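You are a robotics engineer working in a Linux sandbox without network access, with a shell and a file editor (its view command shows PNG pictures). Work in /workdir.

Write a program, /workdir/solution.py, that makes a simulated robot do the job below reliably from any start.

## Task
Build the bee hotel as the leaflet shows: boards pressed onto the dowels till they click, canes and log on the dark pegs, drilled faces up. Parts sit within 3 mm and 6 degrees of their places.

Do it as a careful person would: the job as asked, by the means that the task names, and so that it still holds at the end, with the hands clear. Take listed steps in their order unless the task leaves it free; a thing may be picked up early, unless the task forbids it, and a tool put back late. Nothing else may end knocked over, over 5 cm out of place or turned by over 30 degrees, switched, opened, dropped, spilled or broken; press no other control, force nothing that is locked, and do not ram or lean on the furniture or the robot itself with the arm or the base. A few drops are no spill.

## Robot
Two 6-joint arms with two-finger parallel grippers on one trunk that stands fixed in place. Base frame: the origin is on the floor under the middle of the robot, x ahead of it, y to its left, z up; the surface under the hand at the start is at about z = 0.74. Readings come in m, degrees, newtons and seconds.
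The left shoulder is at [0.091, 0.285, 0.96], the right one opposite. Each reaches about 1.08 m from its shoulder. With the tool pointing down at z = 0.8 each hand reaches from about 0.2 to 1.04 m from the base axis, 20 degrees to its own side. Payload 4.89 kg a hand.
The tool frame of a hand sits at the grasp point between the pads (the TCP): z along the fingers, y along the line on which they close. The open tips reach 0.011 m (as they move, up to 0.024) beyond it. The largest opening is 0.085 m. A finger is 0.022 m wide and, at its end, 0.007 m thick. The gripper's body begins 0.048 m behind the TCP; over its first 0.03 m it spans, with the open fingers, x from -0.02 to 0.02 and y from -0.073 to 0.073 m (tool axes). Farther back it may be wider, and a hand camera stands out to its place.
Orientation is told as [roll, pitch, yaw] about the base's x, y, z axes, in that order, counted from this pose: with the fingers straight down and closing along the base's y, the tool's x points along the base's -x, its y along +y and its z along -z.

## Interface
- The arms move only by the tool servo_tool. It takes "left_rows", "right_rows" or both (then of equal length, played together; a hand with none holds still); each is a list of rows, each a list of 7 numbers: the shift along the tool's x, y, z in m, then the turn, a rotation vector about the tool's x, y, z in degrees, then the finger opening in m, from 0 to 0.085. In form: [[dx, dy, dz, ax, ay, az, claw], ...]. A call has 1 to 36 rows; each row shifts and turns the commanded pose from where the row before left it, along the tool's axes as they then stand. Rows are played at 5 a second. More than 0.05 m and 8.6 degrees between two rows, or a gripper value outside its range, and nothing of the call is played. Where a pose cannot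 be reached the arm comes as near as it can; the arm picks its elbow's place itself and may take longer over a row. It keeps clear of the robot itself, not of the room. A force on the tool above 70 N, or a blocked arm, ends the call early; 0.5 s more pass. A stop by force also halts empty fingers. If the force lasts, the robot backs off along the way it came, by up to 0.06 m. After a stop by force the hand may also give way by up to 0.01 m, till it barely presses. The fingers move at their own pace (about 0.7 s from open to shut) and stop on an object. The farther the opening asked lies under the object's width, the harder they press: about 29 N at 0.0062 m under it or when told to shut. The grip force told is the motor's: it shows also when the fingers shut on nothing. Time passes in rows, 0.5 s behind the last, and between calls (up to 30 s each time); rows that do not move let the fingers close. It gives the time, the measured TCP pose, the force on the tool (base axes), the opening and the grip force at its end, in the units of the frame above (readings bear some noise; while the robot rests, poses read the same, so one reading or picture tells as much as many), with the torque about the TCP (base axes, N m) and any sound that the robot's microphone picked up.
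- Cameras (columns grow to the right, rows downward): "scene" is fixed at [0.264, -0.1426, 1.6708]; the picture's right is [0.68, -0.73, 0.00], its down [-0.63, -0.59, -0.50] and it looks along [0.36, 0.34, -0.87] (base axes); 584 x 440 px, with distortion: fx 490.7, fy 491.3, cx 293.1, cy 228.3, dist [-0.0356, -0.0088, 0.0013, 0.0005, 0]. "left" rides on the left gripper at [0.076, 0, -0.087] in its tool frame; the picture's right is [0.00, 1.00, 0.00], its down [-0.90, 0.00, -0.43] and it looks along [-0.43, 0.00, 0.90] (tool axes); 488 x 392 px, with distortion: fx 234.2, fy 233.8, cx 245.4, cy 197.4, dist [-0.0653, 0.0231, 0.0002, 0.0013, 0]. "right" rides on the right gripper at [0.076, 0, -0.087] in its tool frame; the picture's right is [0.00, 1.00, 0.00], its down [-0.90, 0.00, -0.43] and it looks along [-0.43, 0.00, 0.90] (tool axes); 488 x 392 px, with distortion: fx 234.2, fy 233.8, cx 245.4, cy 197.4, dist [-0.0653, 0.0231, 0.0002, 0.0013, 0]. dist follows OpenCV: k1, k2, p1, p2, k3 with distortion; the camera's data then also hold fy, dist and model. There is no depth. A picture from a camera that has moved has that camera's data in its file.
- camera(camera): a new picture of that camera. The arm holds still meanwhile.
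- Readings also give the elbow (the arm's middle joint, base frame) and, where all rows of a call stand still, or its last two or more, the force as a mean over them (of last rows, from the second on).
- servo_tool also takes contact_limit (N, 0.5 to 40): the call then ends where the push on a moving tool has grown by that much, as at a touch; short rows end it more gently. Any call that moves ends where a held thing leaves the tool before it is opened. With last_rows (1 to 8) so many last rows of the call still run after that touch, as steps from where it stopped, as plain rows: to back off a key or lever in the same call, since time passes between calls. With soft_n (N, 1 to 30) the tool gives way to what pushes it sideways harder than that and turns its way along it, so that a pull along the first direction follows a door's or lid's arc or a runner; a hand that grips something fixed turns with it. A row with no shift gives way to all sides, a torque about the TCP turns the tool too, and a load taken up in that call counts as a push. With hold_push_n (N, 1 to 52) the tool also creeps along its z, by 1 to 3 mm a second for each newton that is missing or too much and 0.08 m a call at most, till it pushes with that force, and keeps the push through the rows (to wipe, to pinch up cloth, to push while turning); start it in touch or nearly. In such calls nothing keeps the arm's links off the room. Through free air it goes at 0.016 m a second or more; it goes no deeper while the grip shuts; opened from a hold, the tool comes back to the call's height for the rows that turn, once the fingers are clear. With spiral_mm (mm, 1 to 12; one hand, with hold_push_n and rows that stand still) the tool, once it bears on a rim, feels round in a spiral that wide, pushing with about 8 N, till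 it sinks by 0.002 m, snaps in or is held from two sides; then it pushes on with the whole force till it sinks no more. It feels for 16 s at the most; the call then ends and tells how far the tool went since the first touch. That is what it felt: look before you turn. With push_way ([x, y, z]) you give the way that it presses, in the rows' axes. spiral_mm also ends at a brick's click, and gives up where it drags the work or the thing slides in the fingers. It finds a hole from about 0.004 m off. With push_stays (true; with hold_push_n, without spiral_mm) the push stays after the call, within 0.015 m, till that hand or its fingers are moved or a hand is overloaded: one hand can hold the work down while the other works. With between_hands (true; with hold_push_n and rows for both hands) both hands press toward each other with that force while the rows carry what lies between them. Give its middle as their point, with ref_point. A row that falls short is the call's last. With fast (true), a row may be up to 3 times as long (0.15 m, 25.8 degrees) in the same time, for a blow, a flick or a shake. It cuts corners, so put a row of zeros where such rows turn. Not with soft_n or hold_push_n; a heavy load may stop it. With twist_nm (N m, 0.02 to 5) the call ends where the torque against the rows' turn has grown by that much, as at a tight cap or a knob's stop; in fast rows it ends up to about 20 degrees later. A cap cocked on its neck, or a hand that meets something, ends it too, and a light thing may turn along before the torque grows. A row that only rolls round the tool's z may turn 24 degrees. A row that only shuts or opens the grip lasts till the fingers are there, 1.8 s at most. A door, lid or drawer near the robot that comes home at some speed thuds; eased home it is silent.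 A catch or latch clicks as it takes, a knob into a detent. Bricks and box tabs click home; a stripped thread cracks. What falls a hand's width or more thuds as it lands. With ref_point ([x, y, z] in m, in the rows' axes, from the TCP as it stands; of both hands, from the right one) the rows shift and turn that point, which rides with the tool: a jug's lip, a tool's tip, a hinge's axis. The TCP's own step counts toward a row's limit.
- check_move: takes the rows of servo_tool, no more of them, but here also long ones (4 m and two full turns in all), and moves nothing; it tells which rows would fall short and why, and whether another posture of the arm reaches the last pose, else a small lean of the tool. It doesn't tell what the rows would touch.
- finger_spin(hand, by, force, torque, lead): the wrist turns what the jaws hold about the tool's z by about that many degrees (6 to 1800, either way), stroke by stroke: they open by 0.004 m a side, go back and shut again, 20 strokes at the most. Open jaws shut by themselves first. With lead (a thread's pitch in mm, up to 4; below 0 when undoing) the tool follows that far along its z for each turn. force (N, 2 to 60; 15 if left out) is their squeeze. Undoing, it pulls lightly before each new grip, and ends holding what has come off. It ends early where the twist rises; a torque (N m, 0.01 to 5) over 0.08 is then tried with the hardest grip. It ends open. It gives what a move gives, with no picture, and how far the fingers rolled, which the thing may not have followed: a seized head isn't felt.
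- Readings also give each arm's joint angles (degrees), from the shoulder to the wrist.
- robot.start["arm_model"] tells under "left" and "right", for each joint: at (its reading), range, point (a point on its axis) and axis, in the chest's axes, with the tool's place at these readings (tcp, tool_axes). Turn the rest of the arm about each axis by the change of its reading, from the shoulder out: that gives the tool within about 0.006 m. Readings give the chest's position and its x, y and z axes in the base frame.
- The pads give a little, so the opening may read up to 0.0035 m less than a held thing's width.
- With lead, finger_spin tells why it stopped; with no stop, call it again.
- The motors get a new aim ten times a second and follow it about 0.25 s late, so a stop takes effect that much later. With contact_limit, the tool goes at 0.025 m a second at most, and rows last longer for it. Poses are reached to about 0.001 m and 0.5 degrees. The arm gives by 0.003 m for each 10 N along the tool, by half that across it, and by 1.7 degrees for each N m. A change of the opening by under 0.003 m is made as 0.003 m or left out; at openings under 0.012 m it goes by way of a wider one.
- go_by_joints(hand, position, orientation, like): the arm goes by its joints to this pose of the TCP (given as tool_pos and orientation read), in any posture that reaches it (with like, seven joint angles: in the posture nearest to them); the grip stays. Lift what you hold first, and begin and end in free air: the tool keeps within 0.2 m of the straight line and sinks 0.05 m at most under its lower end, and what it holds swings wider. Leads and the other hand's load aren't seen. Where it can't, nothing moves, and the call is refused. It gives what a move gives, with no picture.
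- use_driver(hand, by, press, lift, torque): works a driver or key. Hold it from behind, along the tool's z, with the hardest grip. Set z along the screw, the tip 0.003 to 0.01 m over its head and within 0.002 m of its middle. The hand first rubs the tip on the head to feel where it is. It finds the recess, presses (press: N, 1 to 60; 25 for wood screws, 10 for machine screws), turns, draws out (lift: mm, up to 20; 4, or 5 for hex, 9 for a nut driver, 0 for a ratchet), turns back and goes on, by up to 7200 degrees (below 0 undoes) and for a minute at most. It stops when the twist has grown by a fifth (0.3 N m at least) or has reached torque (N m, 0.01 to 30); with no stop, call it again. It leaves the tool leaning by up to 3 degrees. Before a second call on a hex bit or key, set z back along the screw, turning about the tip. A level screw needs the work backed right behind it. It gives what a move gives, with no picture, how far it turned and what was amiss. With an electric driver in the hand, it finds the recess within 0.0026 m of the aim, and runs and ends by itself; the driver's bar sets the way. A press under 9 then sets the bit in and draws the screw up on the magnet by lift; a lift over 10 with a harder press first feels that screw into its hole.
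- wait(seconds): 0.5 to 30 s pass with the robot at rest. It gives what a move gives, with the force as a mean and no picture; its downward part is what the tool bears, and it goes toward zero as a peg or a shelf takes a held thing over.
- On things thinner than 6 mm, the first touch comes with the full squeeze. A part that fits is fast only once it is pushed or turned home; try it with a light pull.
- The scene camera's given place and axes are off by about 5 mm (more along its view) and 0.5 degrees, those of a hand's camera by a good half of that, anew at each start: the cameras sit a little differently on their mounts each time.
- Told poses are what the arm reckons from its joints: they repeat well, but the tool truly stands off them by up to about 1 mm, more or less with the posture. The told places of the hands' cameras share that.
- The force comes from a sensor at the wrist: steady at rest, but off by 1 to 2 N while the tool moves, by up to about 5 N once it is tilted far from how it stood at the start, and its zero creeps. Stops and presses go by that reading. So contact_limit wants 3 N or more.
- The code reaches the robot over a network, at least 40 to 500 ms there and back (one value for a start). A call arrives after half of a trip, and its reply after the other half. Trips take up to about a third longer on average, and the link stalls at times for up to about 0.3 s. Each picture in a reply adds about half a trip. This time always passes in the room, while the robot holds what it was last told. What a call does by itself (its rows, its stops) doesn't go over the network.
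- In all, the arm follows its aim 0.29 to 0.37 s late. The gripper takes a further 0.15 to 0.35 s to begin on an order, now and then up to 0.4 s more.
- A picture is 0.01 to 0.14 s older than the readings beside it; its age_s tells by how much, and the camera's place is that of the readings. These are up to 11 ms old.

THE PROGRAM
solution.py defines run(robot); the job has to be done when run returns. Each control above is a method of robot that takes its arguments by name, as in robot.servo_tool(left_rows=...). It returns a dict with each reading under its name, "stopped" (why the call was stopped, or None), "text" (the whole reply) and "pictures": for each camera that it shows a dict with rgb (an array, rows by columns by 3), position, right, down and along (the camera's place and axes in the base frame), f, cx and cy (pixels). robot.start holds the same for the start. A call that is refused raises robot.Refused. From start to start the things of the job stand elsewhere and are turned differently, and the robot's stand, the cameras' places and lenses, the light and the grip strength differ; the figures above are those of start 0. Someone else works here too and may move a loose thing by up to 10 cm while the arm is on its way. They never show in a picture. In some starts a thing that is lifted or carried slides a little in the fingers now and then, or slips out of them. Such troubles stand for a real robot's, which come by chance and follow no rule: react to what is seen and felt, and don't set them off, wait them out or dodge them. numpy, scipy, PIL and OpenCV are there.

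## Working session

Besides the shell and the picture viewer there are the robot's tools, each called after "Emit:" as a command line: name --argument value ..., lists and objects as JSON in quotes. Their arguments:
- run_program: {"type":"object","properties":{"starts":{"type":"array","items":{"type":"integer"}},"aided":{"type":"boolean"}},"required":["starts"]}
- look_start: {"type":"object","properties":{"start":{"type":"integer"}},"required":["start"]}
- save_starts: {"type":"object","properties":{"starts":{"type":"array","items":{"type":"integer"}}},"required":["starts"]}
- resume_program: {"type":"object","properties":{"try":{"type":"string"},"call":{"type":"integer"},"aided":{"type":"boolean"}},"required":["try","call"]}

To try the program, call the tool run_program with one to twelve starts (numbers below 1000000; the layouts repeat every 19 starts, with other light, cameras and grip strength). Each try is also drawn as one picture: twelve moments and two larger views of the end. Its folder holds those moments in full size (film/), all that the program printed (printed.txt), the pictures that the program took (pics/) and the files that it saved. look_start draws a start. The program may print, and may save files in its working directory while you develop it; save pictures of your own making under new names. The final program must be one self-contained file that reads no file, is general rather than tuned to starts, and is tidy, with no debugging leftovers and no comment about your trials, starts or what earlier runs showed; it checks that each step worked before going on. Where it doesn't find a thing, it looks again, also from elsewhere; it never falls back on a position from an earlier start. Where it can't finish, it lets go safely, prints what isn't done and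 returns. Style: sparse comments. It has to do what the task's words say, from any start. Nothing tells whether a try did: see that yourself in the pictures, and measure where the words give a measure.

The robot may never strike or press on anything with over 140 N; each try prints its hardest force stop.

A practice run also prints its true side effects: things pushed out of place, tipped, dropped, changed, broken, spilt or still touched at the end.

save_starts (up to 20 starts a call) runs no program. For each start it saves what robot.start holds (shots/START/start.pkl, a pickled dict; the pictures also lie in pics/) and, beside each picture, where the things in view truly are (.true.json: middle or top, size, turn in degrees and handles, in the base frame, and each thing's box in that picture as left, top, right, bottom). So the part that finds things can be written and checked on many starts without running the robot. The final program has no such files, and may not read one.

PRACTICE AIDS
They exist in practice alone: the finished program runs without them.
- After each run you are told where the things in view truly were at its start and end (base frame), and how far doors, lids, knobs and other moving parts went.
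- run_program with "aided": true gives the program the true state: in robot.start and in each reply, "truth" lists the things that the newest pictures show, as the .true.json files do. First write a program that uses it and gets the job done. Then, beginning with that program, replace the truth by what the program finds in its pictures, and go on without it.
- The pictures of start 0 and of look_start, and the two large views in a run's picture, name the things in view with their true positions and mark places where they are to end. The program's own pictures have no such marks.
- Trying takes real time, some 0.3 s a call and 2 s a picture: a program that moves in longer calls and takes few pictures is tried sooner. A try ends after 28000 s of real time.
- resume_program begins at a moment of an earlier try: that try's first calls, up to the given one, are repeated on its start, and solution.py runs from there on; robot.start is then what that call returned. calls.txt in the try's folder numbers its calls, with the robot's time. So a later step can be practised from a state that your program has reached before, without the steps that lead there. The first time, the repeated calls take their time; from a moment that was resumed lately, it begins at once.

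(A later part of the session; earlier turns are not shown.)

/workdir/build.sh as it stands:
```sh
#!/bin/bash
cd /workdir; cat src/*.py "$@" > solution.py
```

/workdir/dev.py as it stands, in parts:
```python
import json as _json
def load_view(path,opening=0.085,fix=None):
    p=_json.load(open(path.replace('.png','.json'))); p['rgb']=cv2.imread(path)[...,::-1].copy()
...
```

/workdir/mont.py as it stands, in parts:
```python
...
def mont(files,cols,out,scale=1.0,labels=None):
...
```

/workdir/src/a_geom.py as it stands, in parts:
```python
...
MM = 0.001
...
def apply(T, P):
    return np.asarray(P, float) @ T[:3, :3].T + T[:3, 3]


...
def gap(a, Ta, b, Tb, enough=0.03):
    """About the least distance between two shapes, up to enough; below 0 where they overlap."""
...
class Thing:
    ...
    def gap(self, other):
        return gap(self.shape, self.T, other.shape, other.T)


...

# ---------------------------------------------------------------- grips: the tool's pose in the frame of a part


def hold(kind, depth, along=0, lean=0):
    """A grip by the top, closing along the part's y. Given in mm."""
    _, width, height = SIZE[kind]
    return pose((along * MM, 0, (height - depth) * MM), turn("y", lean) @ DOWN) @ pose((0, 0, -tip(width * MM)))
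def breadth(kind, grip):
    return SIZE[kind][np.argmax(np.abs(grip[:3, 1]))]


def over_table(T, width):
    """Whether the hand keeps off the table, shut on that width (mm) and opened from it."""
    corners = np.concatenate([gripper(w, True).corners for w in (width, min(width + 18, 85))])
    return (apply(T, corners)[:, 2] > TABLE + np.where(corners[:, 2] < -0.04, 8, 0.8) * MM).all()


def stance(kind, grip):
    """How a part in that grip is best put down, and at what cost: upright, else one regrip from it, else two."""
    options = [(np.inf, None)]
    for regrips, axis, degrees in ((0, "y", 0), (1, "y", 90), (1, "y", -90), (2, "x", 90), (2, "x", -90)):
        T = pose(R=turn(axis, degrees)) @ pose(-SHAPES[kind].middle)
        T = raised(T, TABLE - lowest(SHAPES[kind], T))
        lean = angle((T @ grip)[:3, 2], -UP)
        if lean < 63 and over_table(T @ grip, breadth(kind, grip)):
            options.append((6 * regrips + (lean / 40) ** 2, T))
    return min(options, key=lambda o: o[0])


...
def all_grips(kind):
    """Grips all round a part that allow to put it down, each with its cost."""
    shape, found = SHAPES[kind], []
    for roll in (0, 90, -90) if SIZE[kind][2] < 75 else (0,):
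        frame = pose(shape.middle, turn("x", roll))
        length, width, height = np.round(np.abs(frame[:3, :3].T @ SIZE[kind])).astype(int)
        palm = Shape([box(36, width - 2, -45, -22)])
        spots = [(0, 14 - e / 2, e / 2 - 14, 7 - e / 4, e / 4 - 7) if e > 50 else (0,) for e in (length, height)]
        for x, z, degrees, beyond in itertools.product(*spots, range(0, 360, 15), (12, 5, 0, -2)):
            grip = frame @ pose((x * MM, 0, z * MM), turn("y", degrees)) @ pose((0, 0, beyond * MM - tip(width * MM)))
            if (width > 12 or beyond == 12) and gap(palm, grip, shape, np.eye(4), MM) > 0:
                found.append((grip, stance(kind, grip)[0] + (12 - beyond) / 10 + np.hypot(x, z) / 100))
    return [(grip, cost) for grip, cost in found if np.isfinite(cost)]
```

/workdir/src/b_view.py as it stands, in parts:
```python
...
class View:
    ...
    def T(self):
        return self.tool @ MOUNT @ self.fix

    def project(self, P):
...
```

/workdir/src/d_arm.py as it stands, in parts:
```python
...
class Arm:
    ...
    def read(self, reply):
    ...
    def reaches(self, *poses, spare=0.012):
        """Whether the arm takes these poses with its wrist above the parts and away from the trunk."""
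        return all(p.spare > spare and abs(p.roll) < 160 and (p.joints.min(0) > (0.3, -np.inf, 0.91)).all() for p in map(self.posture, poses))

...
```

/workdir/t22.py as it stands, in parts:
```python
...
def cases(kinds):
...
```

View /workdir/tmp/m.png

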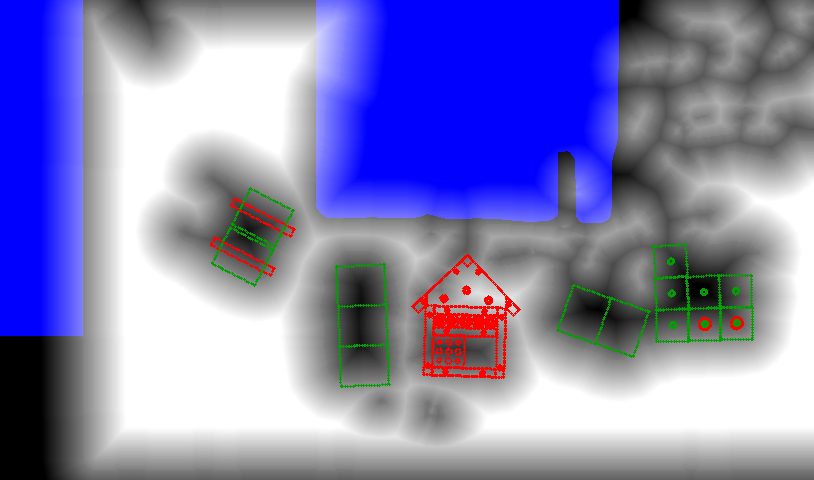

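```bash
cd /workdir && python3 - <<'EOF'
p='src/a_geom.py'; s=open(p).read()
s=s.replace('''        if lean < 63 and over_table(T @ grip, breadth(kind, grip)):''','''        if apply(T @ grip, WRIST)[2] > WRIST_FLOOR + 3 * MM and over_table(T @ grip, breadth(kind, grip)):''')
s=s.replace('''# ---------------------------------------------------------------- grips: the tool's pose in the frame of a part

''','''# ---------------------------------------------------------------- grips: the tool's pose in the frame of a part

WRIST = (0, 0, -0.242)
WRIST_FLOOR = 0.905

''')
open(p,'w').write(s)
p='src/d_arm.py'; s=open(p).read()
s=s.replace("(0.3, -np.inf, 0.91)","(0.3, -np.inf, WRIST_FLOOR)")
open(p,'w').write(s)
EOF
export OMP_NUM_THREADS=1 OPENBLAS_NUM_THREADS=1; cat t20.py | head -20; (python3 t26.py cane log block > tmp/a.txt 2>&1 & python3 t26.py cross side roof > tmp/b.txt 2>&1; wait); cat tmp/a.txt tmp/b.txt | grep -v '^front'
```

```text
from lib import *
import sys
KN={'cane':'cane','log':'log','block':'block','cross':'cross','side':'side','roof':'roof'}
def fallen(D):
    out=[]
    for t in D['truth']:
        k=[k for k in KN if k in t['name']]
        if not k: continue
        k=k[0]
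        if t['tilt']>3 or abs(t['foot_top_z'][0]-STORED[k][0])>0.003: out.append((k,t))
    return out
if __name__=='__main__':
    ims=[];lab=[];seen=set()
    for d in sorted(glob.glob('runs/026*')):
        for b in range(3):
            D=pickle.load(open(f'{d}/drop{b}.pkl','rb'))
            for k,t in fallen(D):
                key=(d,k,tuple(np.round(t['centre'],2)))
                if key in seen or t['centre'][2]<0.7 or k not in sys.argv[1:]: continue
                seen.add(key)
cane 241 0.4
log 254 0.3
block 250 0.3
cross 651 1.0
side 649 1.1
roof 175 0.3
10.1 cane 90 z0.748 0s left cost 5.5 lean 30 w18 -> tilt 0 lean 60 at [0.66 0.09 0.78] 0s
11.0 block 90 z0.763 0s left cost 7.4 lean 0 w47 -> tilt 90 lean 0 at [0.82 0.08 0.76] 0s
11.0 cane 0 z0.782 0s left cost 0.2 lean 0 w18 -> tilt 0 lean 0 at [0.74 0.14 0.78] 0s
11.1 log 90 z0.762 0s right cost 4.5 lean 30 w44 -> tilt 0 lean 60 at [0.74 0.08 0.78] 0s
11.2 cane 90 z0.748 0s left cost 5.1 lean 30 w18 -> tilt 0 lean 60 at [0.78 0.09 0.78] 0s
11.2 cane not found
13.0 cane 90 z0.760 1s right cost 6.1 lean 30 w18 -> tilt 0 lean 60 at [ 0.74 -0.01  0.78] 0s
13.1 log not found
13.1 cane not found
13.1 cane 90 z0.760 1s right cost 6.1 lean 30 w18 -> tilt 0 lean 60 at [ 0.74 -0.01  0.78] 0s
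13.2 block 90 z0.763 0s right cost 4.0 lean 30 w47 -> tilt 0 lean 60 at [ 0.57 -0.01  0.78] 0s
13.2 cane not found
18.0 cane 0 z0.782 0s left cost 0.2 lean 0 w18 -> tilt 0 lean 0 at [0.7  0.02 0.78] 0s
18.1 cane 90 z0.748 1s left cost 5.9 lean 45 w18 -> tilt 0 lean 45 at [0.7  0.02 0.78] 0s
18.2 log 90 z0.762 0s right cost 4.3 lean 30 w44 -> tilt 0 lean 60 at [ 0.64 -0.03  0.78] 0s
2.1 cane 105 z0.761 1s left cost 6.6 lean 21 w18 -> tilt 0 lean 60 at [0.69 0.2  0.78] 0s
2.2 log 90 z0.762 1s left cost 10.2 lean 15 w44 -> tilt 90 lean 0 at [0.7  0.26 0.76] 0s
3.0 cane 90 z0.748 3s right cost 11.4 lean 15 w18 -> tilt 90 lean 0 at [0.62 0.2  0.75] 0s
3.1 block not found
3.1 log 90 z0.762 1s left cost 5.7 lean 30 w44 -> tilt 0 lean 60 at [0.6  0.24 0.78] 0s
3.2 cane 90 z0.748 2s left cost 8.2 lean 0 w18 -> tilt 90 lean 0 at [0.6  0.21 0.75] 0s
3.2 cane not found
7.0 cane 90 z0.748 0s left cost 5.5 lean 30 w18 -> tilt 0 lean 60 at [0.74 0.14 0.78] 0s
7.1 log 90 z0.762 0s right cost 4.2 lean 30 w44 -> tilt 0 lean 60 at [ 0.66 -0.04  0.78] 0s
7.2 cane not found
9.0 cane 90 z0.748 0s right cost 5.5 lean 45 w18 -> tilt 0 lean 45 at [0.69 0.15 0.78] 0s
9.1 log 90 z0.762 0s left cost 5.1 lean 30 w44 -> tilt 0 lean 60 at [0.69 0.15 0.78] 0s
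9.2 cane 0 z0.782 0s left cost 0.1 lean 0 w18 -> tilt 0 lean 0 at [0.75 0.21 0.78] 0s
cane 241 0.4
log 254 0.4
block 250 0.4
cross 651 1.3
side 649 1.1
roof 175 0.3
10.0 cross 115 z0.760 0s right cost 16.1 lean 25 w70 -> tilt 90 lean 0 at [0.55 0.34 0.75] 1s
10.0 cross 0 z0.801 0s left cost 2.4 lean 7 w12 -> tilt 0 lean 0 at [0.81 0.3  0.77] 0s
10.1 side 0 z0.775 0s left cost 0.4 lean 0 w12 -> tilt 0 lean 0 at [0.63 0.11 0.77] 0s
10.2 roof 0 z0.816 0s left cost 0.6 lean 0 w12 -> tilt 0 lean 0 at [0.6  0.38 0.79] 0s
11.0 cross 90 z0.746 1s left cost 15.2 lean 15 w70 -> tilt 90 lean 15 at [0.82 0.08 0.75] 0s
11.1 roof 108 z0.761 0s NO GRASP
11.2 cross not found
13.0 roof 90 z0.746 0s NO GRASP
13.1 cross 90 z0.772 1s left cost 13.8 lean 45 w70 -> tilt 90 lean 45 at [0.58 0.38 0.79] 0s
13.2 cross 62 z0.786 0s right cost 7.3 lean 47 w12 -> tilt 0 lean 45 at [0.52 0.14 0.78] 0s
13.2 side not found
18.0 cross 63 z0.782 1s NO GRASP
18.2 roof 90 z0.746 0s NO GRASP
2.0 roof 139 z0.808 0s NO GRASP
2.0 side 89 z0.760 1s NO GRASP
2.1 cross not found
2.1 roof 138 z0.807 0s NO GRASP
2.1 side 90 z0.760 0s NO GRASP
3.0 roof 103 z0.771 0s NO GRASP
3.0 side 0 z0.801 0s NO GRASP
3.1 cross 97 z0.761 1s left cost 12.5 lean 19 w70 -> tilt 90 lean 60 at [0.58 0.24 0.79] 0s
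3.1 roof 86 z0.764 0s NO GRASP
3.1 side 121 z0.763 0s left cost 17.6 lean 33 w70 -> tilt 90 lean 15 at [0.62 0.18 0.75] 0s
3.2 cross not found
7.0 side 122 z0.764 0s NO GRASP
7.2 cross 90 z0.772 0s left cost 12.0 lean 45 w70 -> tilt 90 lean 45 at [0.74 0.3  0.79] 0s
7.2 roof 90 z0.760 0s NO GRASP
9.0 cross 0 z0.801 0s NO GRASP
9.0 side 63 z0.782 0s NO GRASP
9.2 roof 65 z0.800 0s left cost 7.5 lean 40 w12 -> tilt 0 lean 60 at [0.84 0.48 0.79] 0s
```

```bash
cd /workdir && cat > t33.py <<'EOF'
from t22 import *
ims=[];lab=[]
for name,k,t,c,vs,known,others in cases(sys.argv[1:]):
    v=min(vs,key=lambda v:np.linalg.norm(v.T[:3,3]-c)+0.001*np.linalg.norm(v.project(c)-[244,150]))
    u=v.project(c); im=cv2.getRectSubPix(v.rgb.astype(np.uint8)[...,::-1].copy(),(170,170),tuple(map(float,u)))
    im=cv2.resize(im,None,fx=1.7,fy=1.7,interpolation=cv2.INTER_CUBIC); cv2.circle(im,(144,144),3,(0,255,0),-1)
    ims.append(im); lab.append(f'{name} {k} {t["tilt"]} {c[2]:.3f}')
mont(ims,6,'tmp/m.png',1,lab)
EOF
python3 t33.py cross side roof
```

```text
(no output)
```

View /workdir/tmp/m.png

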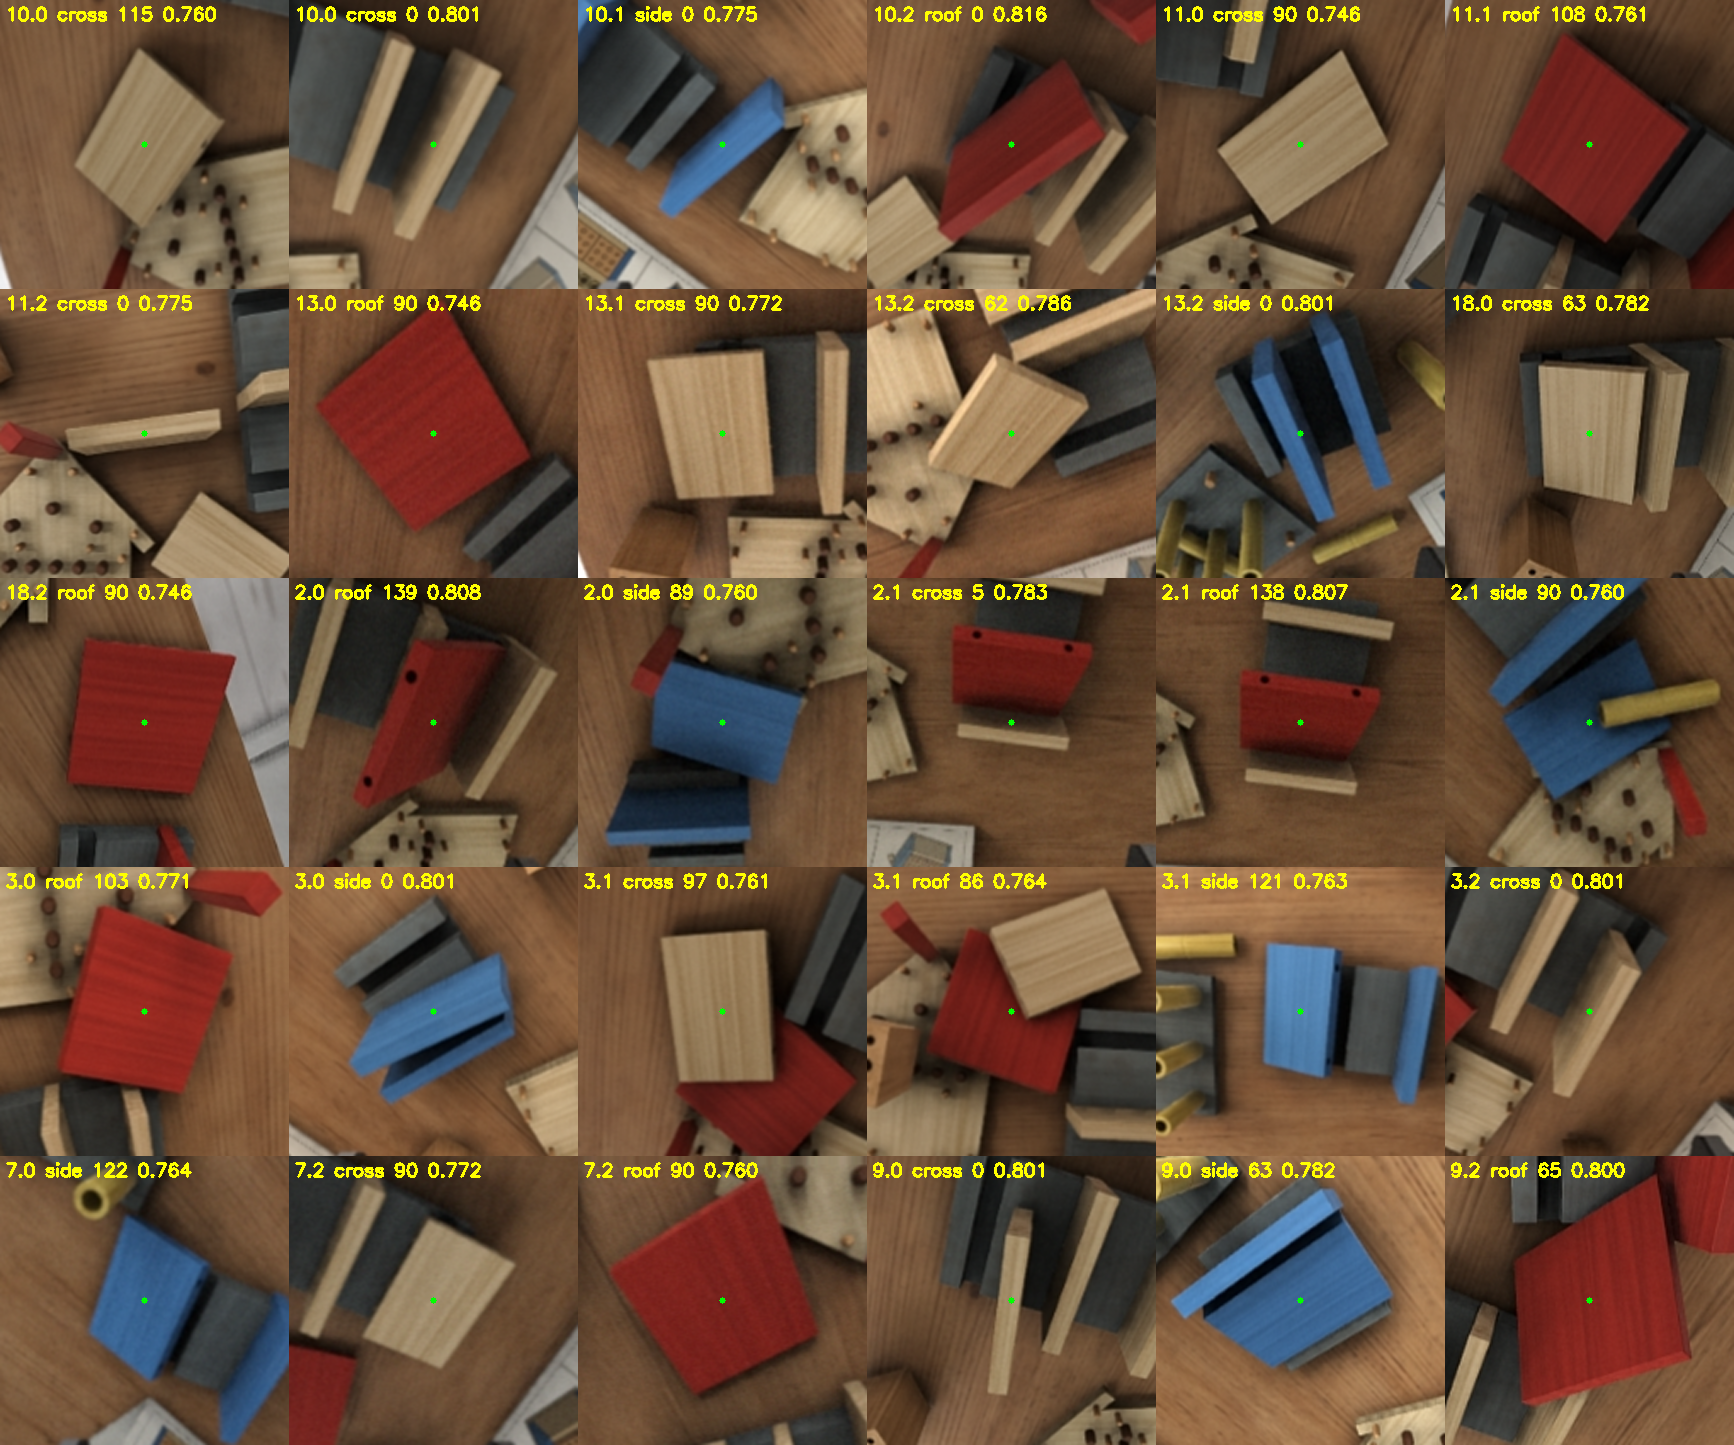

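```bash
cd /workdir && python3 - <<'EOF'
p='src/a_geom.py'; s=open(p).read()
s=s.replace('''range(0, 360, 15), (12, 5, 0, -2)):''','''range(0, 360, 15), (12, 5, 0, -2) if width > 12 else (12, 0)):''')
s=s.replace('''if (width > 12 or beyond == 12) and gap(palm''','''if gap(palm''')
open(p,'w').write(s)
p='dev.py'; s=open(p).read()
s=s.replace("import json as _json\n","import json as _json, warnings as _w; _w.simplefilter('ignore',UserWarning)\n",1)
open(p,'w').write(s)
EOF
printf "MAXTROUBLE=4\n" > tmp/mt.py; ./build.sh dev.py tmp/mt.py; python3 -c "import solution"
```

```text
(no output)
```

Emit:
run_program --starts '[20,23,24,25,26,27,28,29,30,32,33,36]' --aided true

```text
start 20: the program crashed; ended at 1072 s after 483 calls; force stops 0; side effects: bh side1 is still touched; picture: runs/029_start20/film.png
truly, at the start (base frame, m): back board middle [0.832, 0.268, 0.796], turned 4.0 degrees; cross board middle [0.615, 0.428, 0.783], turned -89.0 degrees; cross board middle [0.675, 0.43, 0.783], turned -89.0 degrees; cross board middle [0.735, 0.431, 0.783], turned -89.0 degrees; side board middle [0.704, 0.107, 0.783], turned -78.0 degrees; roof board middle [0.774, 0.594, 0.798], turned -128.0 degrees; side board middle [0.716, 0.048, 0.783], turned -78.0 degrees; roof board middle [0.826, 0.554, 0.798], turned -128.0 degrees; drilled block middle [0.921, 0.035, 0.782], turned 62.0 degrees; drilled block middle [0.644, -0.031, 0.782], turned -50.0 degrees; drilled log middle [0.669, 0.284, 0.782], turned -135.0 degrees; bamboo cane middle [0.732, -0.034, 0.794], turned -101.0 degrees; bamboo cane middle [0.723, -0.081, 0.794], turned -101.0 degrees; bamboo cane middle [0.713, -0.128, 0.794], turned -101.0 degrees; bamboo cane middle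 [0.779, -0.043, 0.794], turned -101.0 degrees; bamboo cane middle [0.77, -0.09, 0.794], turned -101.0 degrees
truly, at the end (base frame, m): back board middle [0.865, 0.183, 0.796], turned 1.0 degrees; cross board middle [0.865, 0.158, 0.787], turned -179.0 degrees; cross board middle [0.864, 0.189, 0.787], turned -179.0 degrees; cross board middle [0.866, 0.098, 0.787], turned -179.0 degrees; side board middle [0.811, 0.143, 0.787], turned -179.0 degrees; roof board middle [0.774, 0.594, 0.798], turned -128.0 degrees; side board middle [0.909, 0.147, 0.906], turned -179.0 degrees; roof board middle [0.826, 0.554, 0.798], turned -128.0 degrees; drilled block middle [0.921, 0.035, 0.782], turned 62.0 degrees; drilled block middle [0.644, -0.031, 0.782], turned -50.0 degrees; drilled log middle [0.669, 0.284, 0.782], turned -135.0 degrees; bamboo cane middle [0.846, 0.174, 0.795], turned -67.0 degrees; bamboo cane middle [0.826, 0.173, 0.795], turned -57.0 degrees; bamboo cane middle [0.865, 0.173, 0.795], turned -66.0 degrees; bamboo cane middle [0.884, 0.175, 0.795], turned -85.0 degrees; bamboo cane middle [0.903, 0.174, 0.795], turned -56.0 degrees
part 10: the left hand did not get where it should: None
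part 10: the left hand did not get where it should: None
part 10: the left hand did not get where it should: None
part 10: the left hand did not get where it should: None
part 10: the left hand did not get where it should: None
too many troubles

start 23: the program ran to its end; ended at 1122 s after 674 calls; force stops 0; side effects: none; picture: runs/029_start23/film.png
truly, at the start (base frame, m): back board middle [0.627, 0.146, 0.796], turned 150.0 degrees; cross board middle [0.785, 0.373, 0.783], turned -69.0 degrees; cross board middle [0.842, 0.395, 0.783], turned -69.0 degrees; cross board middle [0.898, 0.416, 0.783], turned -69.0 degrees; side board middle [0.811, 0.126, 0.783], turned -83.0 degrees; roof board middle [0.651, 0.569, 0.798], turned -76.0 degrees; side board middle [0.818, 0.067, 0.783], turned -83.0 degrees; roof board middle [0.715, 0.585, 0.798], turned -76.0 degrees; drilled block middle [0.583, -0.154, 0.782], turned 12.0 degrees; drilled block middle [0.808, -0.261, 0.782], turned 110.0 degrees; drilled log middle [1.015, -0.011, 0.782], turned 136.0 degrees; bamboo cane middle [0.68, -0.03, 0.794], turned -105.0 degrees; bamboo cane middle [0.668, -0.077, 0.794], turned -105.0 degrees; bamboo cane middle [0.655, -0.123, 0.794], turned -105.0 degrees; bamboo cane middle [0.726, -0.043, 0.794], turned -105.0 degrees; bamboo cane middle [0.714, -0.089, 0.794], turned -105.0 degrees
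truly, at the end (base frame, m): back board middle [0.63, 0.15, 0.796], turned 150.0 degrees; cross board middle [0.642, 0.171, 0.787], turned -30.0 degrees; cross board middle [0.626, 0.144, 0.787], turned -30.0 degrees; cross board middle [0.673, 0.223, 0.787], turned -30.0 degrees; side board middle [0.603, 0.211, 0.787], turned -30.0 degrees; roof board middle [0.643, 0.094, 0.802], turned -165.0 degrees; side board middle [0.696, 0.156, 0.787], turned -30.0 degrees; roof board middle [0.574, 0.134, 0.802], turned 105.0 degrees; drilled block middle [0.679, 0.185, 0.794], turned 150.0 degrees; drilled block middle [0.637, 0.209, 0.794], turned 60.0 degrees; drilled log middle [0.611, 0.117, 0.795], turned -133.0 degrees; bamboo cane middle [0.651, 0.148, 0.795], turned -98.0 degrees; bamboo cane middle [0.634, 0.158, 0.795], turned -98.0 degrees; bamboo cane middle [0.618, 0.168, 0.795], turned -97.0 degrees; bamboo cane middle [0.601, 0.177, 0.795], turned -121.0 degrees; bamboo cane middle [0.647, 0.113, 0.795], turned -71.0 degrees
part 3: the cane left the left hand
The bee hotel is built.

start 24: the program ran to its end; ended at 1207 s after 671 calls; force stops 0; side effects: none; picture: runs/029_start24/film.png
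truly, at the start (base frame, m): back board middle [0.766, 0.281, 0.796], turned -88.0 degrees; cross board middle [0.679, 0.437, 0.783], turned -69.0 degrees; cross board middle [0.735, 0.459, 0.783], turned -69.0 degrees; cross board middle [0.791, 0.48, 0.783], turned -69.0 degrees; side board middle [0.703, 0.124, 0.783], turned -78.0 degrees; roof board middle [0.645, 0.661, 0.798], turned -92.0 degrees; side board middle [0.715, 0.065, 0.783], turned -78.0 degrees; roof board middle [0.711, 0.658, 0.798], turned -92.0 degrees; drilled block middle [0.629, 0.243, 0.782], turned 86.0 degrees; drilled block middle [0.612, -0.024, 0.782], turned 6.0 degrees; drilled log middle [0.778, -0.222, 0.782], turned 80.0 degrees; bamboo cane middle [0.737, -0.014, 0.794], turned -105.0 degrees; bamboo cane middle [0.724, -0.06, 0.794], turned -105.0 degrees; bamboo cane middle [0.712, -0.106, 0.794], turned -105.0 degrees; bamboo cane middle [0.783, -0.026, 0.794], turned -105.0 degrees; bamboo cane middle [0.771, -0.073, 0.794], turned -105.0 degrees
truly, at the end (base frame, m): back board middle [0.76, 0.281, 0.796], turned -88.0 degrees; cross board middle [0.736, 0.28, 0.787], turned -88.0 degrees; cross board middle [0.767, 0.281, 0.787], turned -88.0 degrees; cross board middle [0.676, 0.278, 0.787], turned -88.0 degrees; side board middle [0.72, 0.334, 0.787], turned -88.0 degrees; roof board middle [0.801, 0.322, 0.802], turned 137.0 degrees; side board middle [0.723, 0.226, 0.787], turned -88.0 degrees; roof board middle [0.804, 0.242, 0.802], turned -133.0 degrees; drilled block middle [0.705, 0.303, 0.794], turned 92.0 degrees; drilled block middle [0.706, 0.256, 0.794], turned -88.0 degrees; drilled log middle [0.798, 0.281, 0.795], turned 127.0 degrees; bamboo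 cane middle [0.751, 0.28, 0.795], turned -162.0 degrees; bamboo cane middle [0.751, 0.3, 0.795], turned 159.0 degrees; bamboo cane middle [0.751, 0.319, 0.795], turned 26.0 degrees; bamboo cane middle [0.752, 0.261, 0.795], turned -179.0 degrees; bamboo cane middle [0.753, 0.243, 0.795], turned -157.0 degrees
part 2: the cane left the left hand
The bee hotel is built.

start 25: the program ran to its end; ended at 1149 s after 633 calls; force stops 0; side effects: none; picture: runs/029_start25/film.png
truly, at the start (base frame, m): back board middle [0.614, 0.197, 0.796], turned -96.0 degrees; cross board middle [0.653, 0.421, 0.783], turned -82.0 degrees; cross board middle [0.712, 0.429, 0.783], turned -82.0 degrees; cross board middle [0.772, 0.438, 0.783], turned -82.0 degrees; side board middle [0.734, 0.061, 0.783], turned -91.0 degrees; roof board middle [0.648, 0.569, 0.798], turned -92.0 degrees; side board middle [0.734, 0.001, 0.783], turned -91.0 degrees; roof board middle [0.714, 0.567, 0.798], turned -92.0 degrees; drilled block middle [0.567, 0.025, 0.782], turned 93.0 degrees; drilled block middle [0.574, -0.172, 0.782], turned -105.0 degrees; drilled log middle [0.52, -0.095, 0.782], turned 55.0 degrees; bamboo cane middle [0.68, -0.094, 0.794], turned -109.0 degrees; bamboo cane middle [0.664, -0.139, 0.794], turned -109.0 degrees; bamboo cane middle [0.649, -0.185, 0.794], turned -109.0 degrees; bamboo cane middle [0.725, -0.109, 0.794], turned -109.0 degrees; bamboo cane middle [0.71, -0.155, 0.794], turned -109.0 degrees
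truly, at the end (base frame, m): back board middle [0.612, 0.198, 0.796], turned -96.0 degrees; cross board middle [0.587, 0.201, 0.787], turned 84.0 degrees; cross board middle [0.618, 0.197, 0.787], turned 84.0 degrees; cross board middle [0.528, 0.207, 0.787], turned 84.0 degrees; side board middle [0.579, 0.256, 0.787], turned -96.0 degrees; roof board middle [0.658, 0.233, 0.802], turned 129.0 degrees; side board middle [0.567, 0.149, 0.787], turned -96.0 degrees; roof board middle [0.649, 0.154, 0.802], turned -141.0 degrees; drilled block middle [0.555, 0.181, 0.794], turned -6.0 degrees; drilled block middle [0.56, 0.228, 0.794], turned -96.0 degrees; drilled log middle [0.65, 0.194, 0.795], turned 82.0 degrees; bamboo cane middle [0.602, 0.199, 0.795], turned -164.0 degrees; bamboo cane middle [0.605, 0.218, 0.795], turned -146.0 degrees; bamboo cane middle [0.607, 0.237, 0.795], turned 35.0 degrees; bamboo cane middle [0.6, 0.18, 0.795], turned -147.0 degrees; bamboo cane middle [0.599, 0.161, 0.795], turned -145.0 degrees
The bee hotel is built.

start 26: the program crashed; ended at 767 s after 438 calls; force stops 0; side effects: bh shelf0 is still touched; picture: runs/029_start26/film.png
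truly, at the start (base frame, m): back board middle [0.626, 0.206, 0.796], turned 0.0 degrees; cross board middle [0.673, 0.429, 0.783], turned -98.0 degrees; cross board middle [0.732, 0.42, 0.783], turned -98.0 degrees; cross board middle [0.791, 0.412, 0.783], turned -98.0 degrees; side board middle [0.829, 0.173, 0.783], turned -66.0 degrees; roof board middle [0.622, 0.576, 0.798], turned -63.0 degrees; side board middle [0.854, 0.118, 0.783], turned -66.0 degrees; roof board middle [0.68, 0.606, 0.798], turned -63.0 degrees; drilled block middle [0.583, -0.06, 0.782], turned -82.0 degrees; drilled block middle [0.556, 0.052, 0.782], turned -160.0 degrees; drilled log middle [0.715, -0.181, 0.782], turned 104.0 degrees; bamboo cane middle [0.718, -0.018, 0.794], turned -72.0 degrees; bamboo cane middle [0.733, -0.064, 0.794], turned -72.0 degrees; bamboo cane middle [0.747, -0.109, 0.794], turned -72.0 degrees; bamboo cane middle [0.764, -0.003, 0.794], turned -72.0 degrees; bamboo cane middle [0.778, -0.049, 0.794], turned -72.0 degrees
truly, at the end (base frame, m): back board middle [0.702, 0.22, 0.796], turned 2.0 degrees; cross board middle [0.545, 0.288, 1.032], turned 31.0 degrees; cross board middle [0.732, 0.42, 0.783], turned -98.0 degrees; cross board middle [0.791, 0.412, 0.783], turned -98.0 degrees; side board middle [0.827, 0.172, 0.783], turned -66.0 degrees; roof board middle [0.622, 0.576, 0.798], turned -63.0 degrees; side board middle [0.854, 0.118, 0.783], turned -66.0 degrees; roof board middle [0.68, 0.606, 0.798], turned -63.0 degrees; drilled block middle [0.583, -0.06, 0.782], turned -82.0 degrees; drilled block middle [0.556, 0.052, 0.782], turned -160.0 degrees; drilled log middle [0.715, -0.181, 0.782], turned 104.0 degrees; bamboo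 cane middle [0.702, 0.211, 0.795], turned -40.0 degrees; bamboo cane middle [0.664, 0.21, 0.795], turned -41.0 degrees; bamboo cane middle [0.747, -0.11, 0.794], turned -72.0 degrees; bamboo cane middle [0.683, 0.21, 0.795], turned -46.0 degrees; bamboo cane middle [0.739, 0.212, 0.795], turned -41.0 degrees
part 6: the cross left the left hand
part 6: the cross cannot be put down as it is held
part 6: the cross cannot be put down as it is held
part 6: the cross cannot be put down as it is held
part 6: the cross cannot be put down as it is held
too many troubles

start 27: the program ran to its end; ended at 1156 s after 643 calls; force stops 0; side effects: none; picture: runs/029_start27/film.png
truly, at the start (base frame, m): back board middle [0.768, 0.287, 0.796], turned -99.0 degrees; cross board middle [0.689, 0.451, 0.783], turned -77.0 degrees; cross board middle [0.748, 0.465, 0.783], turned -77.0 degrees; cross board middle [0.806, 0.478, 0.783], turned -77.0 degrees; side board middle [0.817, 0.121, 0.783], turned -93.0 degrees; roof board middle [0.671, 0.645, 0.798], turned -57.0 degrees; side board middle [0.814, 0.061, 0.783], turned -93.0 degrees; roof board middle [0.727, 0.681, 0.798], turned -57.0 degrees; drilled block middle [0.611, 0.219, 0.782], turned 43.0 degrees; drilled block middle [0.626, -0.048, 0.782], turned 103.0 degrees; drilled log middle [0.669, 0.128, 0.782], turned 170.0 degrees; bamboo cane middle [0.745, -0.032, 0.794], turned -99.0 degrees; bamboo cane middle [0.737, -0.079, 0.794], turned -99.0 degrees; bamboo cane middle [0.73, -0.127, 0.794], turned -99.0 degrees; bamboo cane middle [0.792, -0.04, 0.794], turned -99.0 degrees; bamboo cane middle [0.785, -0.087, 0.794], turned -99.0 degrees
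truly, at the end (base frame, m): back board middle [0.765, 0.291, 0.796], turned -99.0 degrees; cross board middle [0.741, 0.295, 0.787], turned -99.0 degrees; cross board middle [0.772, 0.29, 0.787], turned -99.0 degrees; cross board middle [0.682, 0.305, 0.787], turned -99.0 degrees; side board middle [0.736, 0.351, 0.787], turned -99.0 degrees; roof board middle [0.813, 0.324, 0.802], turned -54.0 degrees; side board middle [0.718, 0.244, 0.787], turned -99.0 degrees; roof board middle [0.801, 0.245, 0.802], turned 36.0 degrees; drilled block middle [0.715, 0.324, 0.794], turned 81.0 degrees; drilled block middle [0.708, 0.276, 0.794], turned 171.0 degrees; drilled log middle [0.803, 0.286, 0.795], turned 179.0 degrees; bamboo cane middle [0.76, 0.312, 0.795], turned 12.0 degrees; bamboo cane middle [0.762, 0.33, 0.795], turned 26.0 degrees; bamboo cane middle [0.756, 0.293, 0.795], turned 13.0 degrees; bamboo cane middle [0.753, 0.274, 0.795], turned 13.0 degrees; bamboo cane middle [0.751, 0.255, 0.795], turned -2.0 degrees
The bee hotel is built.

start 28: the program crashed; ended at 1224 s after 620 calls; force stops 0; side effects: none; picture: runs/029_start28/film.png
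truly, at the start (base frame, m): back board middle [0.812, 0.305, 0.796], turned 112.0 degrees; cross board middle [0.637, 0.474, 0.783], turned -88.0 degrees; cross board middle [0.697, 0.476, 0.783], turned -88.0 degrees; cross board middle [0.757, 0.479, 0.783], turned -88.0 degrees; side board middle [0.784, 0.13, 0.783], turned -97.0 degrees; roof board middle [0.689, 0.629, 0.798], turned -64.0 degrees; side board middle [0.776, 0.07, 0.783], turned -97.0 degrees; roof board middle [0.749, 0.658, 0.798], turned -64.0 degrees; drilled block middle [0.598, 0.302, 0.782], turned -54.0 degrees; drilled block middle [0.916, -0.172, 0.782], turned -171.0 degrees; drilled log middle [0.593, -0.028, 0.782], turned -111.0 degrees; bamboo cane middle [0.78, 0.008, 0.794], turned -91.0 degrees; bamboo cane middle [0.78, -0.04, 0.794], turned -91.0 degrees; bamboo cane middle [0.779, -0.088, 0.794], turned -91.0 degrees; bamboo cane middle [0.828, 0.008, 0.794], turned -91.0 degrees; bamboo cane middle [0.828, -0.04, 0.794], turned -91.0 degrees
truly, at the end (base frame, m): back board middle [0.81, 0.306, 0.796], turned 111.0 degrees; cross board middle [0.804, 0.303, 0.787], turned 111.0 degrees; cross board middle [0.889, 0.337, 0.787], turned 111.0 degrees; side board middle [0.866, 0.27, 0.787], turned -69.0 degrees; side board middle [0.827, 0.37, 0.787], turned -69.0 degrees; roof board middle [0.749, 0.658, 0.798], turned -64.0 degrees; drilled block middle [0.611, 0.224, 0.782], turned -54.0 degrees; drilled block middle [0.916, -0.172, 0.782], turned -171.0 degrees; drilled log middle [0.593, -0.028, 0.782], turned -111.0 degrees; bamboo cane middle [0.832, 0.273, 0.795], turned -136.0 degrees; bamboo cane middle [0.826, 0.291, 0.795], turned -117.0 degrees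; bamboo cane middle [0.811, 0.326, 0.795], turned -151.0 degrees; bamboo cane middle [0.819, 0.309, 0.795], turned -136.0 degrees; bamboo cane middle [0.828, -0.041, 0.794], turned -91.0 degrees; bamboo cane middle [0.805, 0.344, 0.795], turned -137.0 degrees; bamboo cane middle [0.877, 0.007, 0.794], turned -91.0 degrees
part 4: the left hand met something on its way down
part 5: the cane left the right hand
part 11: the block is not where it was
part 11: the block is not where it was
part 11: the block is not where it was
too many troubles

start 29: the program ran to its end; ended at 1068 s after 678 calls; force stops 0; side effects: none; picture: runs/029_start29/film.png
truly, at the start (base frame, m): back board middle [0.677, 0.209, 0.796], turned 106.0 degrees; cross board middle [0.673, 0.413, 0.783], turned -97.0 degrees; cross board middle [0.733, 0.406, 0.783], turned -97.0 degrees; cross board middle [0.792, 0.399, 0.783], turned -97.0 degrees; side board middle [0.75, 0.061, 0.783], turned -87.0 degrees; roof board middle [0.683, 0.587, 0.798], turned -125.0 degrees; side board middle [0.753, 0.001, 0.783], turned -87.0 degrees; roof board middle [0.737, 0.549, 0.798], turned -125.0 degrees; drilled block middle [0.537, 0.027, 0.782], turned 155.0 degrees; drilled block middle [0.802, -0.218, 0.782], turned 73.0 degrees; drilled log middle [0.612, -0.07, 0.782], turned -96.0 degrees; bamboo cane middle [0.704, -0.057, 0.794], turned -90.0 degrees; bamboo cane middle [0.704, -0.105, 0.794], turned -90.0 degrees; bamboo cane middle [0.704, -0.153, 0.794], turned -90.0 degrees; bamboo cane middle [0.752, -0.057, 0.794], turned -90.0 degrees; bamboo cane middle [0.752, -0.105, 0.794], turned -90.0 degrees
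truly, at the end (base frame, m): back board middle [0.683, 0.208, 0.796], turned 105.0 degrees; cross board middle [0.707, 0.215, 0.787], turned 105.0 degrees; cross board middle [0.676, 0.207, 0.787], turned 105.0 degrees; side board middle [0.734, 0.166, 0.787], turned -75.0 degrees; roof board middle [0.653, 0.159, 0.802], turned 150.0 degrees; side board middle [0.707, 0.27, 0.787], turned -75.0 degrees; roof board middle [0.632, 0.236, 0.802], turned -121.0 degrees; drilled block middle [0.742, 0.199, 0.794], turned -165.0 degrees; drilled block middle [0.73, 0.245, 0.794], turned 15.0 degrees; drilled log middle [0.646, 0.199, 0.795], turned -55.0 degrees; bamboo cane middle [0.701, 0.173, 0.795], turned -143.0 degrees; bamboo cane middle [0.697, 0.192, 0.795], turned -124.0 degrees; bamboo cane middle [0.687, 0.229, 0.795], turned -143.0 degrees; bamboo cane middle [0.692, 0.211, 0.795], turned -143.0 degrees; bamboo cane middle [0.682, 0.247, 0.795], turned -145.0 degrees; bamboo cane middle [0.652, 0.234, 0.795], turned 11.0 degrees
The bee hotel is built.

start 30: the program ran to its end; ended at 1653 s after 811 calls; force stops 0; side effects: none; picture: runs/029_start30/film.png
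truly, at the start (base frame, m): back board middle [0.813, 0.237, 0.796], turned 82.0 degrees; cross board middle [0.66, 0.438, 0.783], turned -89.0 degrees; cross board middle [0.72, 0.439, 0.783], turned -89.0 degrees; cross board middle [0.78, 0.439, 0.783], turned -89.0 degrees; side board middle [0.964, 0.091, 0.783], turned -104.0 degrees; roof board middle [0.755, 0.574, 0.798], turned -93.0 degrees; side board middle [0.95, 0.033, 0.783], turned -104.0 degrees; roof board middle [0.821, 0.571, 0.798], turned -93.0 degrees; drilled block middle [0.66, 0.197, 0.782], turned -73.0 degrees; drilled block middle [0.747, 0.07, 0.782], turned -147.0 degrees; drilled log middle [0.661, -0.057, 0.782], turned 125.0 degrees; bamboo cane middle [0.779, -0.131, 0.794], turned -67.0 degrees; bamboo cane middle [0.798, -0.175, 0.794], turned -67.0 degrees; bamboo cane middle [0.817, -0.219, 0.794], turned -67.0 degrees; bamboo cane middle [0.823, -0.112, 0.794], turned -67.0 degrees; bamboo cane middle [0.843, -0.156, 0.794], turned -67.0 degrees
truly, at the end (base frame, m): back board middle [0.816, 0.236, 0.796], turned 82.0 degrees; cross board middle [0.841, 0.233, 0.787], turned -98.0 degrees; cross board middle [0.81, 0.237, 0.787], turned -98.0 degrees; cross board middle [0.9, 0.225, 0.787], turned -98.0 degrees; side board middle [0.848, 0.178, 0.787], turned 82.0 degrees; roof board middle [0.769, 0.203, 0.802], turned 127.0 degrees; side board middle [0.862, 0.285, 0.787], turned 82.0 degrees; roof board middle [0.78, 0.282, 0.802], turned -143.0 degrees; drilled block middle [0.867, 0.205, 0.794], turned -98.0 degrees; drilled block middle [0.874, 0.252, 0.794], turned -8.0 degrees; drilled log middle [0.778, 0.241, 0.795], turned 150.0 degrees; bamboo cane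 middle [0.789, 0.206, 0.795], turned -123.0 degrees; bamboo cane middle [0.831, 0.273, 0.795], turned 75.0 degrees; bamboo cane middle [0.82, 0.198, 0.795], turned 75.0 degrees; bamboo cane middle [0.826, 0.235, 0.795], turned 47.0 degrees; bamboo cane middle [0.828, 0.254, 0.795], turned 47.0 degrees
part 12: the left hand did not get hold of the block
The bee hotel is built.

start 32: the program crashed; ended at 1076 s after 496 calls; force stops 0; side effects: none; picture: runs/029_start32/film.png
truly, at the start (base frame, m): back board middle [0.667, 0.104, 0.796], turned -92.0 degrees; cross board middle [0.591, 0.255, 0.783], turned -88.0 degrees; cross board middle [0.651, 0.257, 0.783], turned -88.0 degrees; cross board middle [0.711, 0.259, 0.783], turned -88.0 degrees; side board middle [0.668, -0.075, 0.783], turned -109.0 degrees; roof board middle [0.755, 0.437, 0.798], turned -117.0 degrees; side board middle [0.649, -0.132, 0.783], turned -109.0 degrees; roof board middle [0.813, 0.407, 0.798], turned -117.0 degrees; drilled block middle [0.525, 0.145, 0.782], turned 77.0 degrees; drilled block middle [0.537, -0.226, 0.782], turned 72.0 degrees; drilled log middle [0.846, -0.203, 0.782], turned 148.0 degrees; bamboo cane middle [0.652, -0.207, 0.794], turned -88.0 degrees; bamboo cane middle [0.654, -0.255, 0.794], turned -88.0 degrees; bamboo cane middle [0.655, -0.303, 0.794], turned -88.0 degrees; bamboo cane middle [0.7, -0.206, 0.794], turned -88.0 degrees; bamboo cane middle [0.702, -0.254, 0.794], turned -88.0 degrees
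truly, at the end (base frame, m): back board middle [0.667, 0.104, 0.796], turned -92.0 degrees; cross board middle [0.643, 0.105, 0.787], turned -92.0 degrees; cross board middle [0.76, -0.093, 0.746], turned 88.0 degrees; cross board middle [0.674, 0.104, 0.787], turned -92.0 degrees; side board middle [0.668, -0.075, 0.783], turned -109.0 degrees; roof board middle [0.755, 0.437, 0.798], turned -117.0 degrees; side board middle [0.649, -0.132, 0.783], turned -109.0 degrees; roof board middle [0.813, 0.407, 0.798], turned -117.0 degrees; drilled block middle [0.525, 0.145, 0.782], turned 77.0 degrees; drilled block middle [0.537, -0.226, 0.782], turned 72.0 degrees; drilled log middle [0.846, -0.203, 0.782], turned 148.0 degrees; bamboo cane middle [0.659, 0.142, 0.795], turned -112.0 degrees; bamboo cane middle [0.658, 0.086, 0.795], turned -161.0 degrees; bamboo cane middle [0.656, 0.066, 0.795], turned -113.0 degrees; bamboo cane middle [0.658, 0.104, 0.795], turned -136.0 degrees; bamboo cane middle [0.702, -0.254, 0.794], turned -88.0 degrees
part 7: the cross left the left hand
part 8: no cross is to be had
part 8: no cross is to be had
part 8: no cross is to be had
part 8: no cross is to be had
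too many troubles

start 33: the program ran to its end; ended at 1379 s after 780 calls; force stops 0; side effects: none; picture: runs/029_start33/film.png
truly, at the start (base frame, m): back board middle [0.802, 0.191, 0.796], turned -101.0 degrees; cross board middle [0.601, 0.382, 0.783], turned -98.0 degrees; cross board middle [0.66, 0.373, 0.783], turned -98.0 degrees; cross board middle [0.719, 0.364, 0.783], turned -98.0 degrees; side board middle [0.798, 0.054, 0.783], turned -90.0 degrees; roof board middle [0.803, 0.566, 0.798], turned -118.0 degrees; side board middle [0.798, -0.006, 0.783], turned -90.0 degrees; roof board middle [0.861, 0.535, 0.798], turned -118.0 degrees; drilled block middle [0.628, 0.116, 0.782], turned -29.0 degrees; drilled block middle [0.637, 0.216, 0.782], turned 85.0 degrees; drilled log middle [0.592, -0.099, 0.782], turned 99.0 degrees; bamboo cane middle [0.744, -0.13, 0.794], turned -72.0 degrees; bamboo cane middle [0.759, -0.175, 0.794], turned -72.0 degrees; bamboo cane middle [0.774, -0.221, 0.794], turned -72.0 degrees; bamboo cane middle [0.79, -0.115, 0.794], turned -72.0 degrees; bamboo cane middle [0.805, -0.16, 0.794], turned -72.0 degrees
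truly, at the end (base frame, m): back board middle [0.798, 0.192, 0.796], turned -102.0 degrees; cross board middle [0.774, 0.197, 0.787], turned -102.0 degrees; cross board middle [0.805, 0.191, 0.787], turned -102.0 degrees; cross board middle [0.715, 0.209, 0.787], turned -102.0 degrees; side board middle [0.771, 0.253, 0.787], turned -101.0 degrees; roof board middle [0.848, 0.223, 0.802], turned 123.0 degrees; side board middle [0.75, 0.147, 0.787], turned -102.0 degrees; roof board middle [0.832, 0.145, 0.802], turned -147.0 degrees; drilled block middle [0.741, 0.18, 0.794], turned 78.0 degrees; drilled block middle [0.75, 0.227, 0.794], turned 79.0 degrees; drilled log middle [0.835, 0.185, 0.795], turned 128.0 degrees; bamboo cane middle [0.794, 0.213, 0.795], turned 37.0 degrees; bamboo cane middle [0.782, 0.157, 0.795], turned 37.0 degrees; bamboo cane middle [0.786, 0.176, 0.795], turned 57.0 degrees; bamboo cane middle [0.815, 0.155, 0.795], turned 13.0 degrees; bamboo cane middle [0.829, 0.22, 0.795], turned -96.0 degrees
part 11: the block is not where it was
The bee hotel is built.

start 36: the program crashed; ended at 1345 s after 680 calls; force stops 0; side effects: bh block1 is still touched; picture: runs/029_start36/film.png
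truly, at the start (base frame, m): back board middle [0.714, 0.306, 0.796], turned 103.0 degrees; cross board middle [0.704, 0.502, 0.783], turned -98.0 degrees; cross board middle [0.764, 0.494, 0.783], turned -98.0 degrees; cross board middle [0.823, 0.486, 0.783], turned -98.0 degrees; side board middle [0.89, 0.129, 0.783], turned -100.0 degrees; roof board middle [0.701, 0.631, 0.798], turned -91.0 degrees; side board middle [0.879, 0.07, 0.783], turned -100.0 degrees; roof board middle [0.767, 0.629, 0.798], turned -91.0 degrees; drilled block middle [0.729, -0.005, 0.782], turned 75.0 degrees; drilled block middle [0.767, 0.096, 0.782], turned -165.0 degrees; drilled log middle [0.626, -0.117, 0.782], turned -68.0 degrees; bamboo cane middle [0.859, -0.024, 0.794], turned -106.0 degrees; bamboo cane middle [0.846, -0.07, 0.794], turned -106.0 degrees; bamboo cane middle [0.832, -0.116, 0.794], turned -106.0 degrees; bamboo cane middle [0.906, -0.037, 0.794], turned -106.0 degrees; bamboo cane middle [0.892, -0.083, 0.794], turned -106.0 degrees
truly, at the end (base frame, m): back board middle [0.72, 0.302, 0.796], turned 103.0 degrees; cross board middle [0.744, 0.308, 0.787], turned 103.0 degrees; cross board middle [0.713, 0.301, 0.787], turned 103.0 degrees; cross board middle [0.802, 0.321, 0.787], turned 103.0 degrees; side board middle [0.769, 0.258, 0.787], turned -77.0 degrees; roof board middle [0.701, 0.631, 0.798], turned -91.0 degrees; side board middle [0.746, 0.364, 0.787], turned 103.0 degrees; roof board middle [0.767, 0.629, 0.798], turned -91.0 degrees; drilled block middle [0.778, 0.291, 0.794], turned 103.0 degrees; drilled block middle [0.777, 0.295, 0.88], turned -167.0 degrees; drilled log middle [0.626, -0.117, 0.782], turned -68.0 degrees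; bamboo cane middle [0.72, 0.341, 0.795], turned -144.0 degrees; bamboo cane middle [0.732, 0.285, 0.795], turned -143.0 degrees; bamboo cane middle [0.737, 0.267, 0.795], turned -158.0 degrees; bamboo cane middle [0.907, -0.036, 0.794], turned -107.0 degrees; bamboo cane middle [0.724, 0.323, 0.795], turned -145.0 degrees
part 11: the block is not in its place
part 11: the left hand met something on its way down
part 11: the left hand met something on its way down
part 11: the left hand met something on its way down
part 11: the left hand met something on its way down
too many troubles
```

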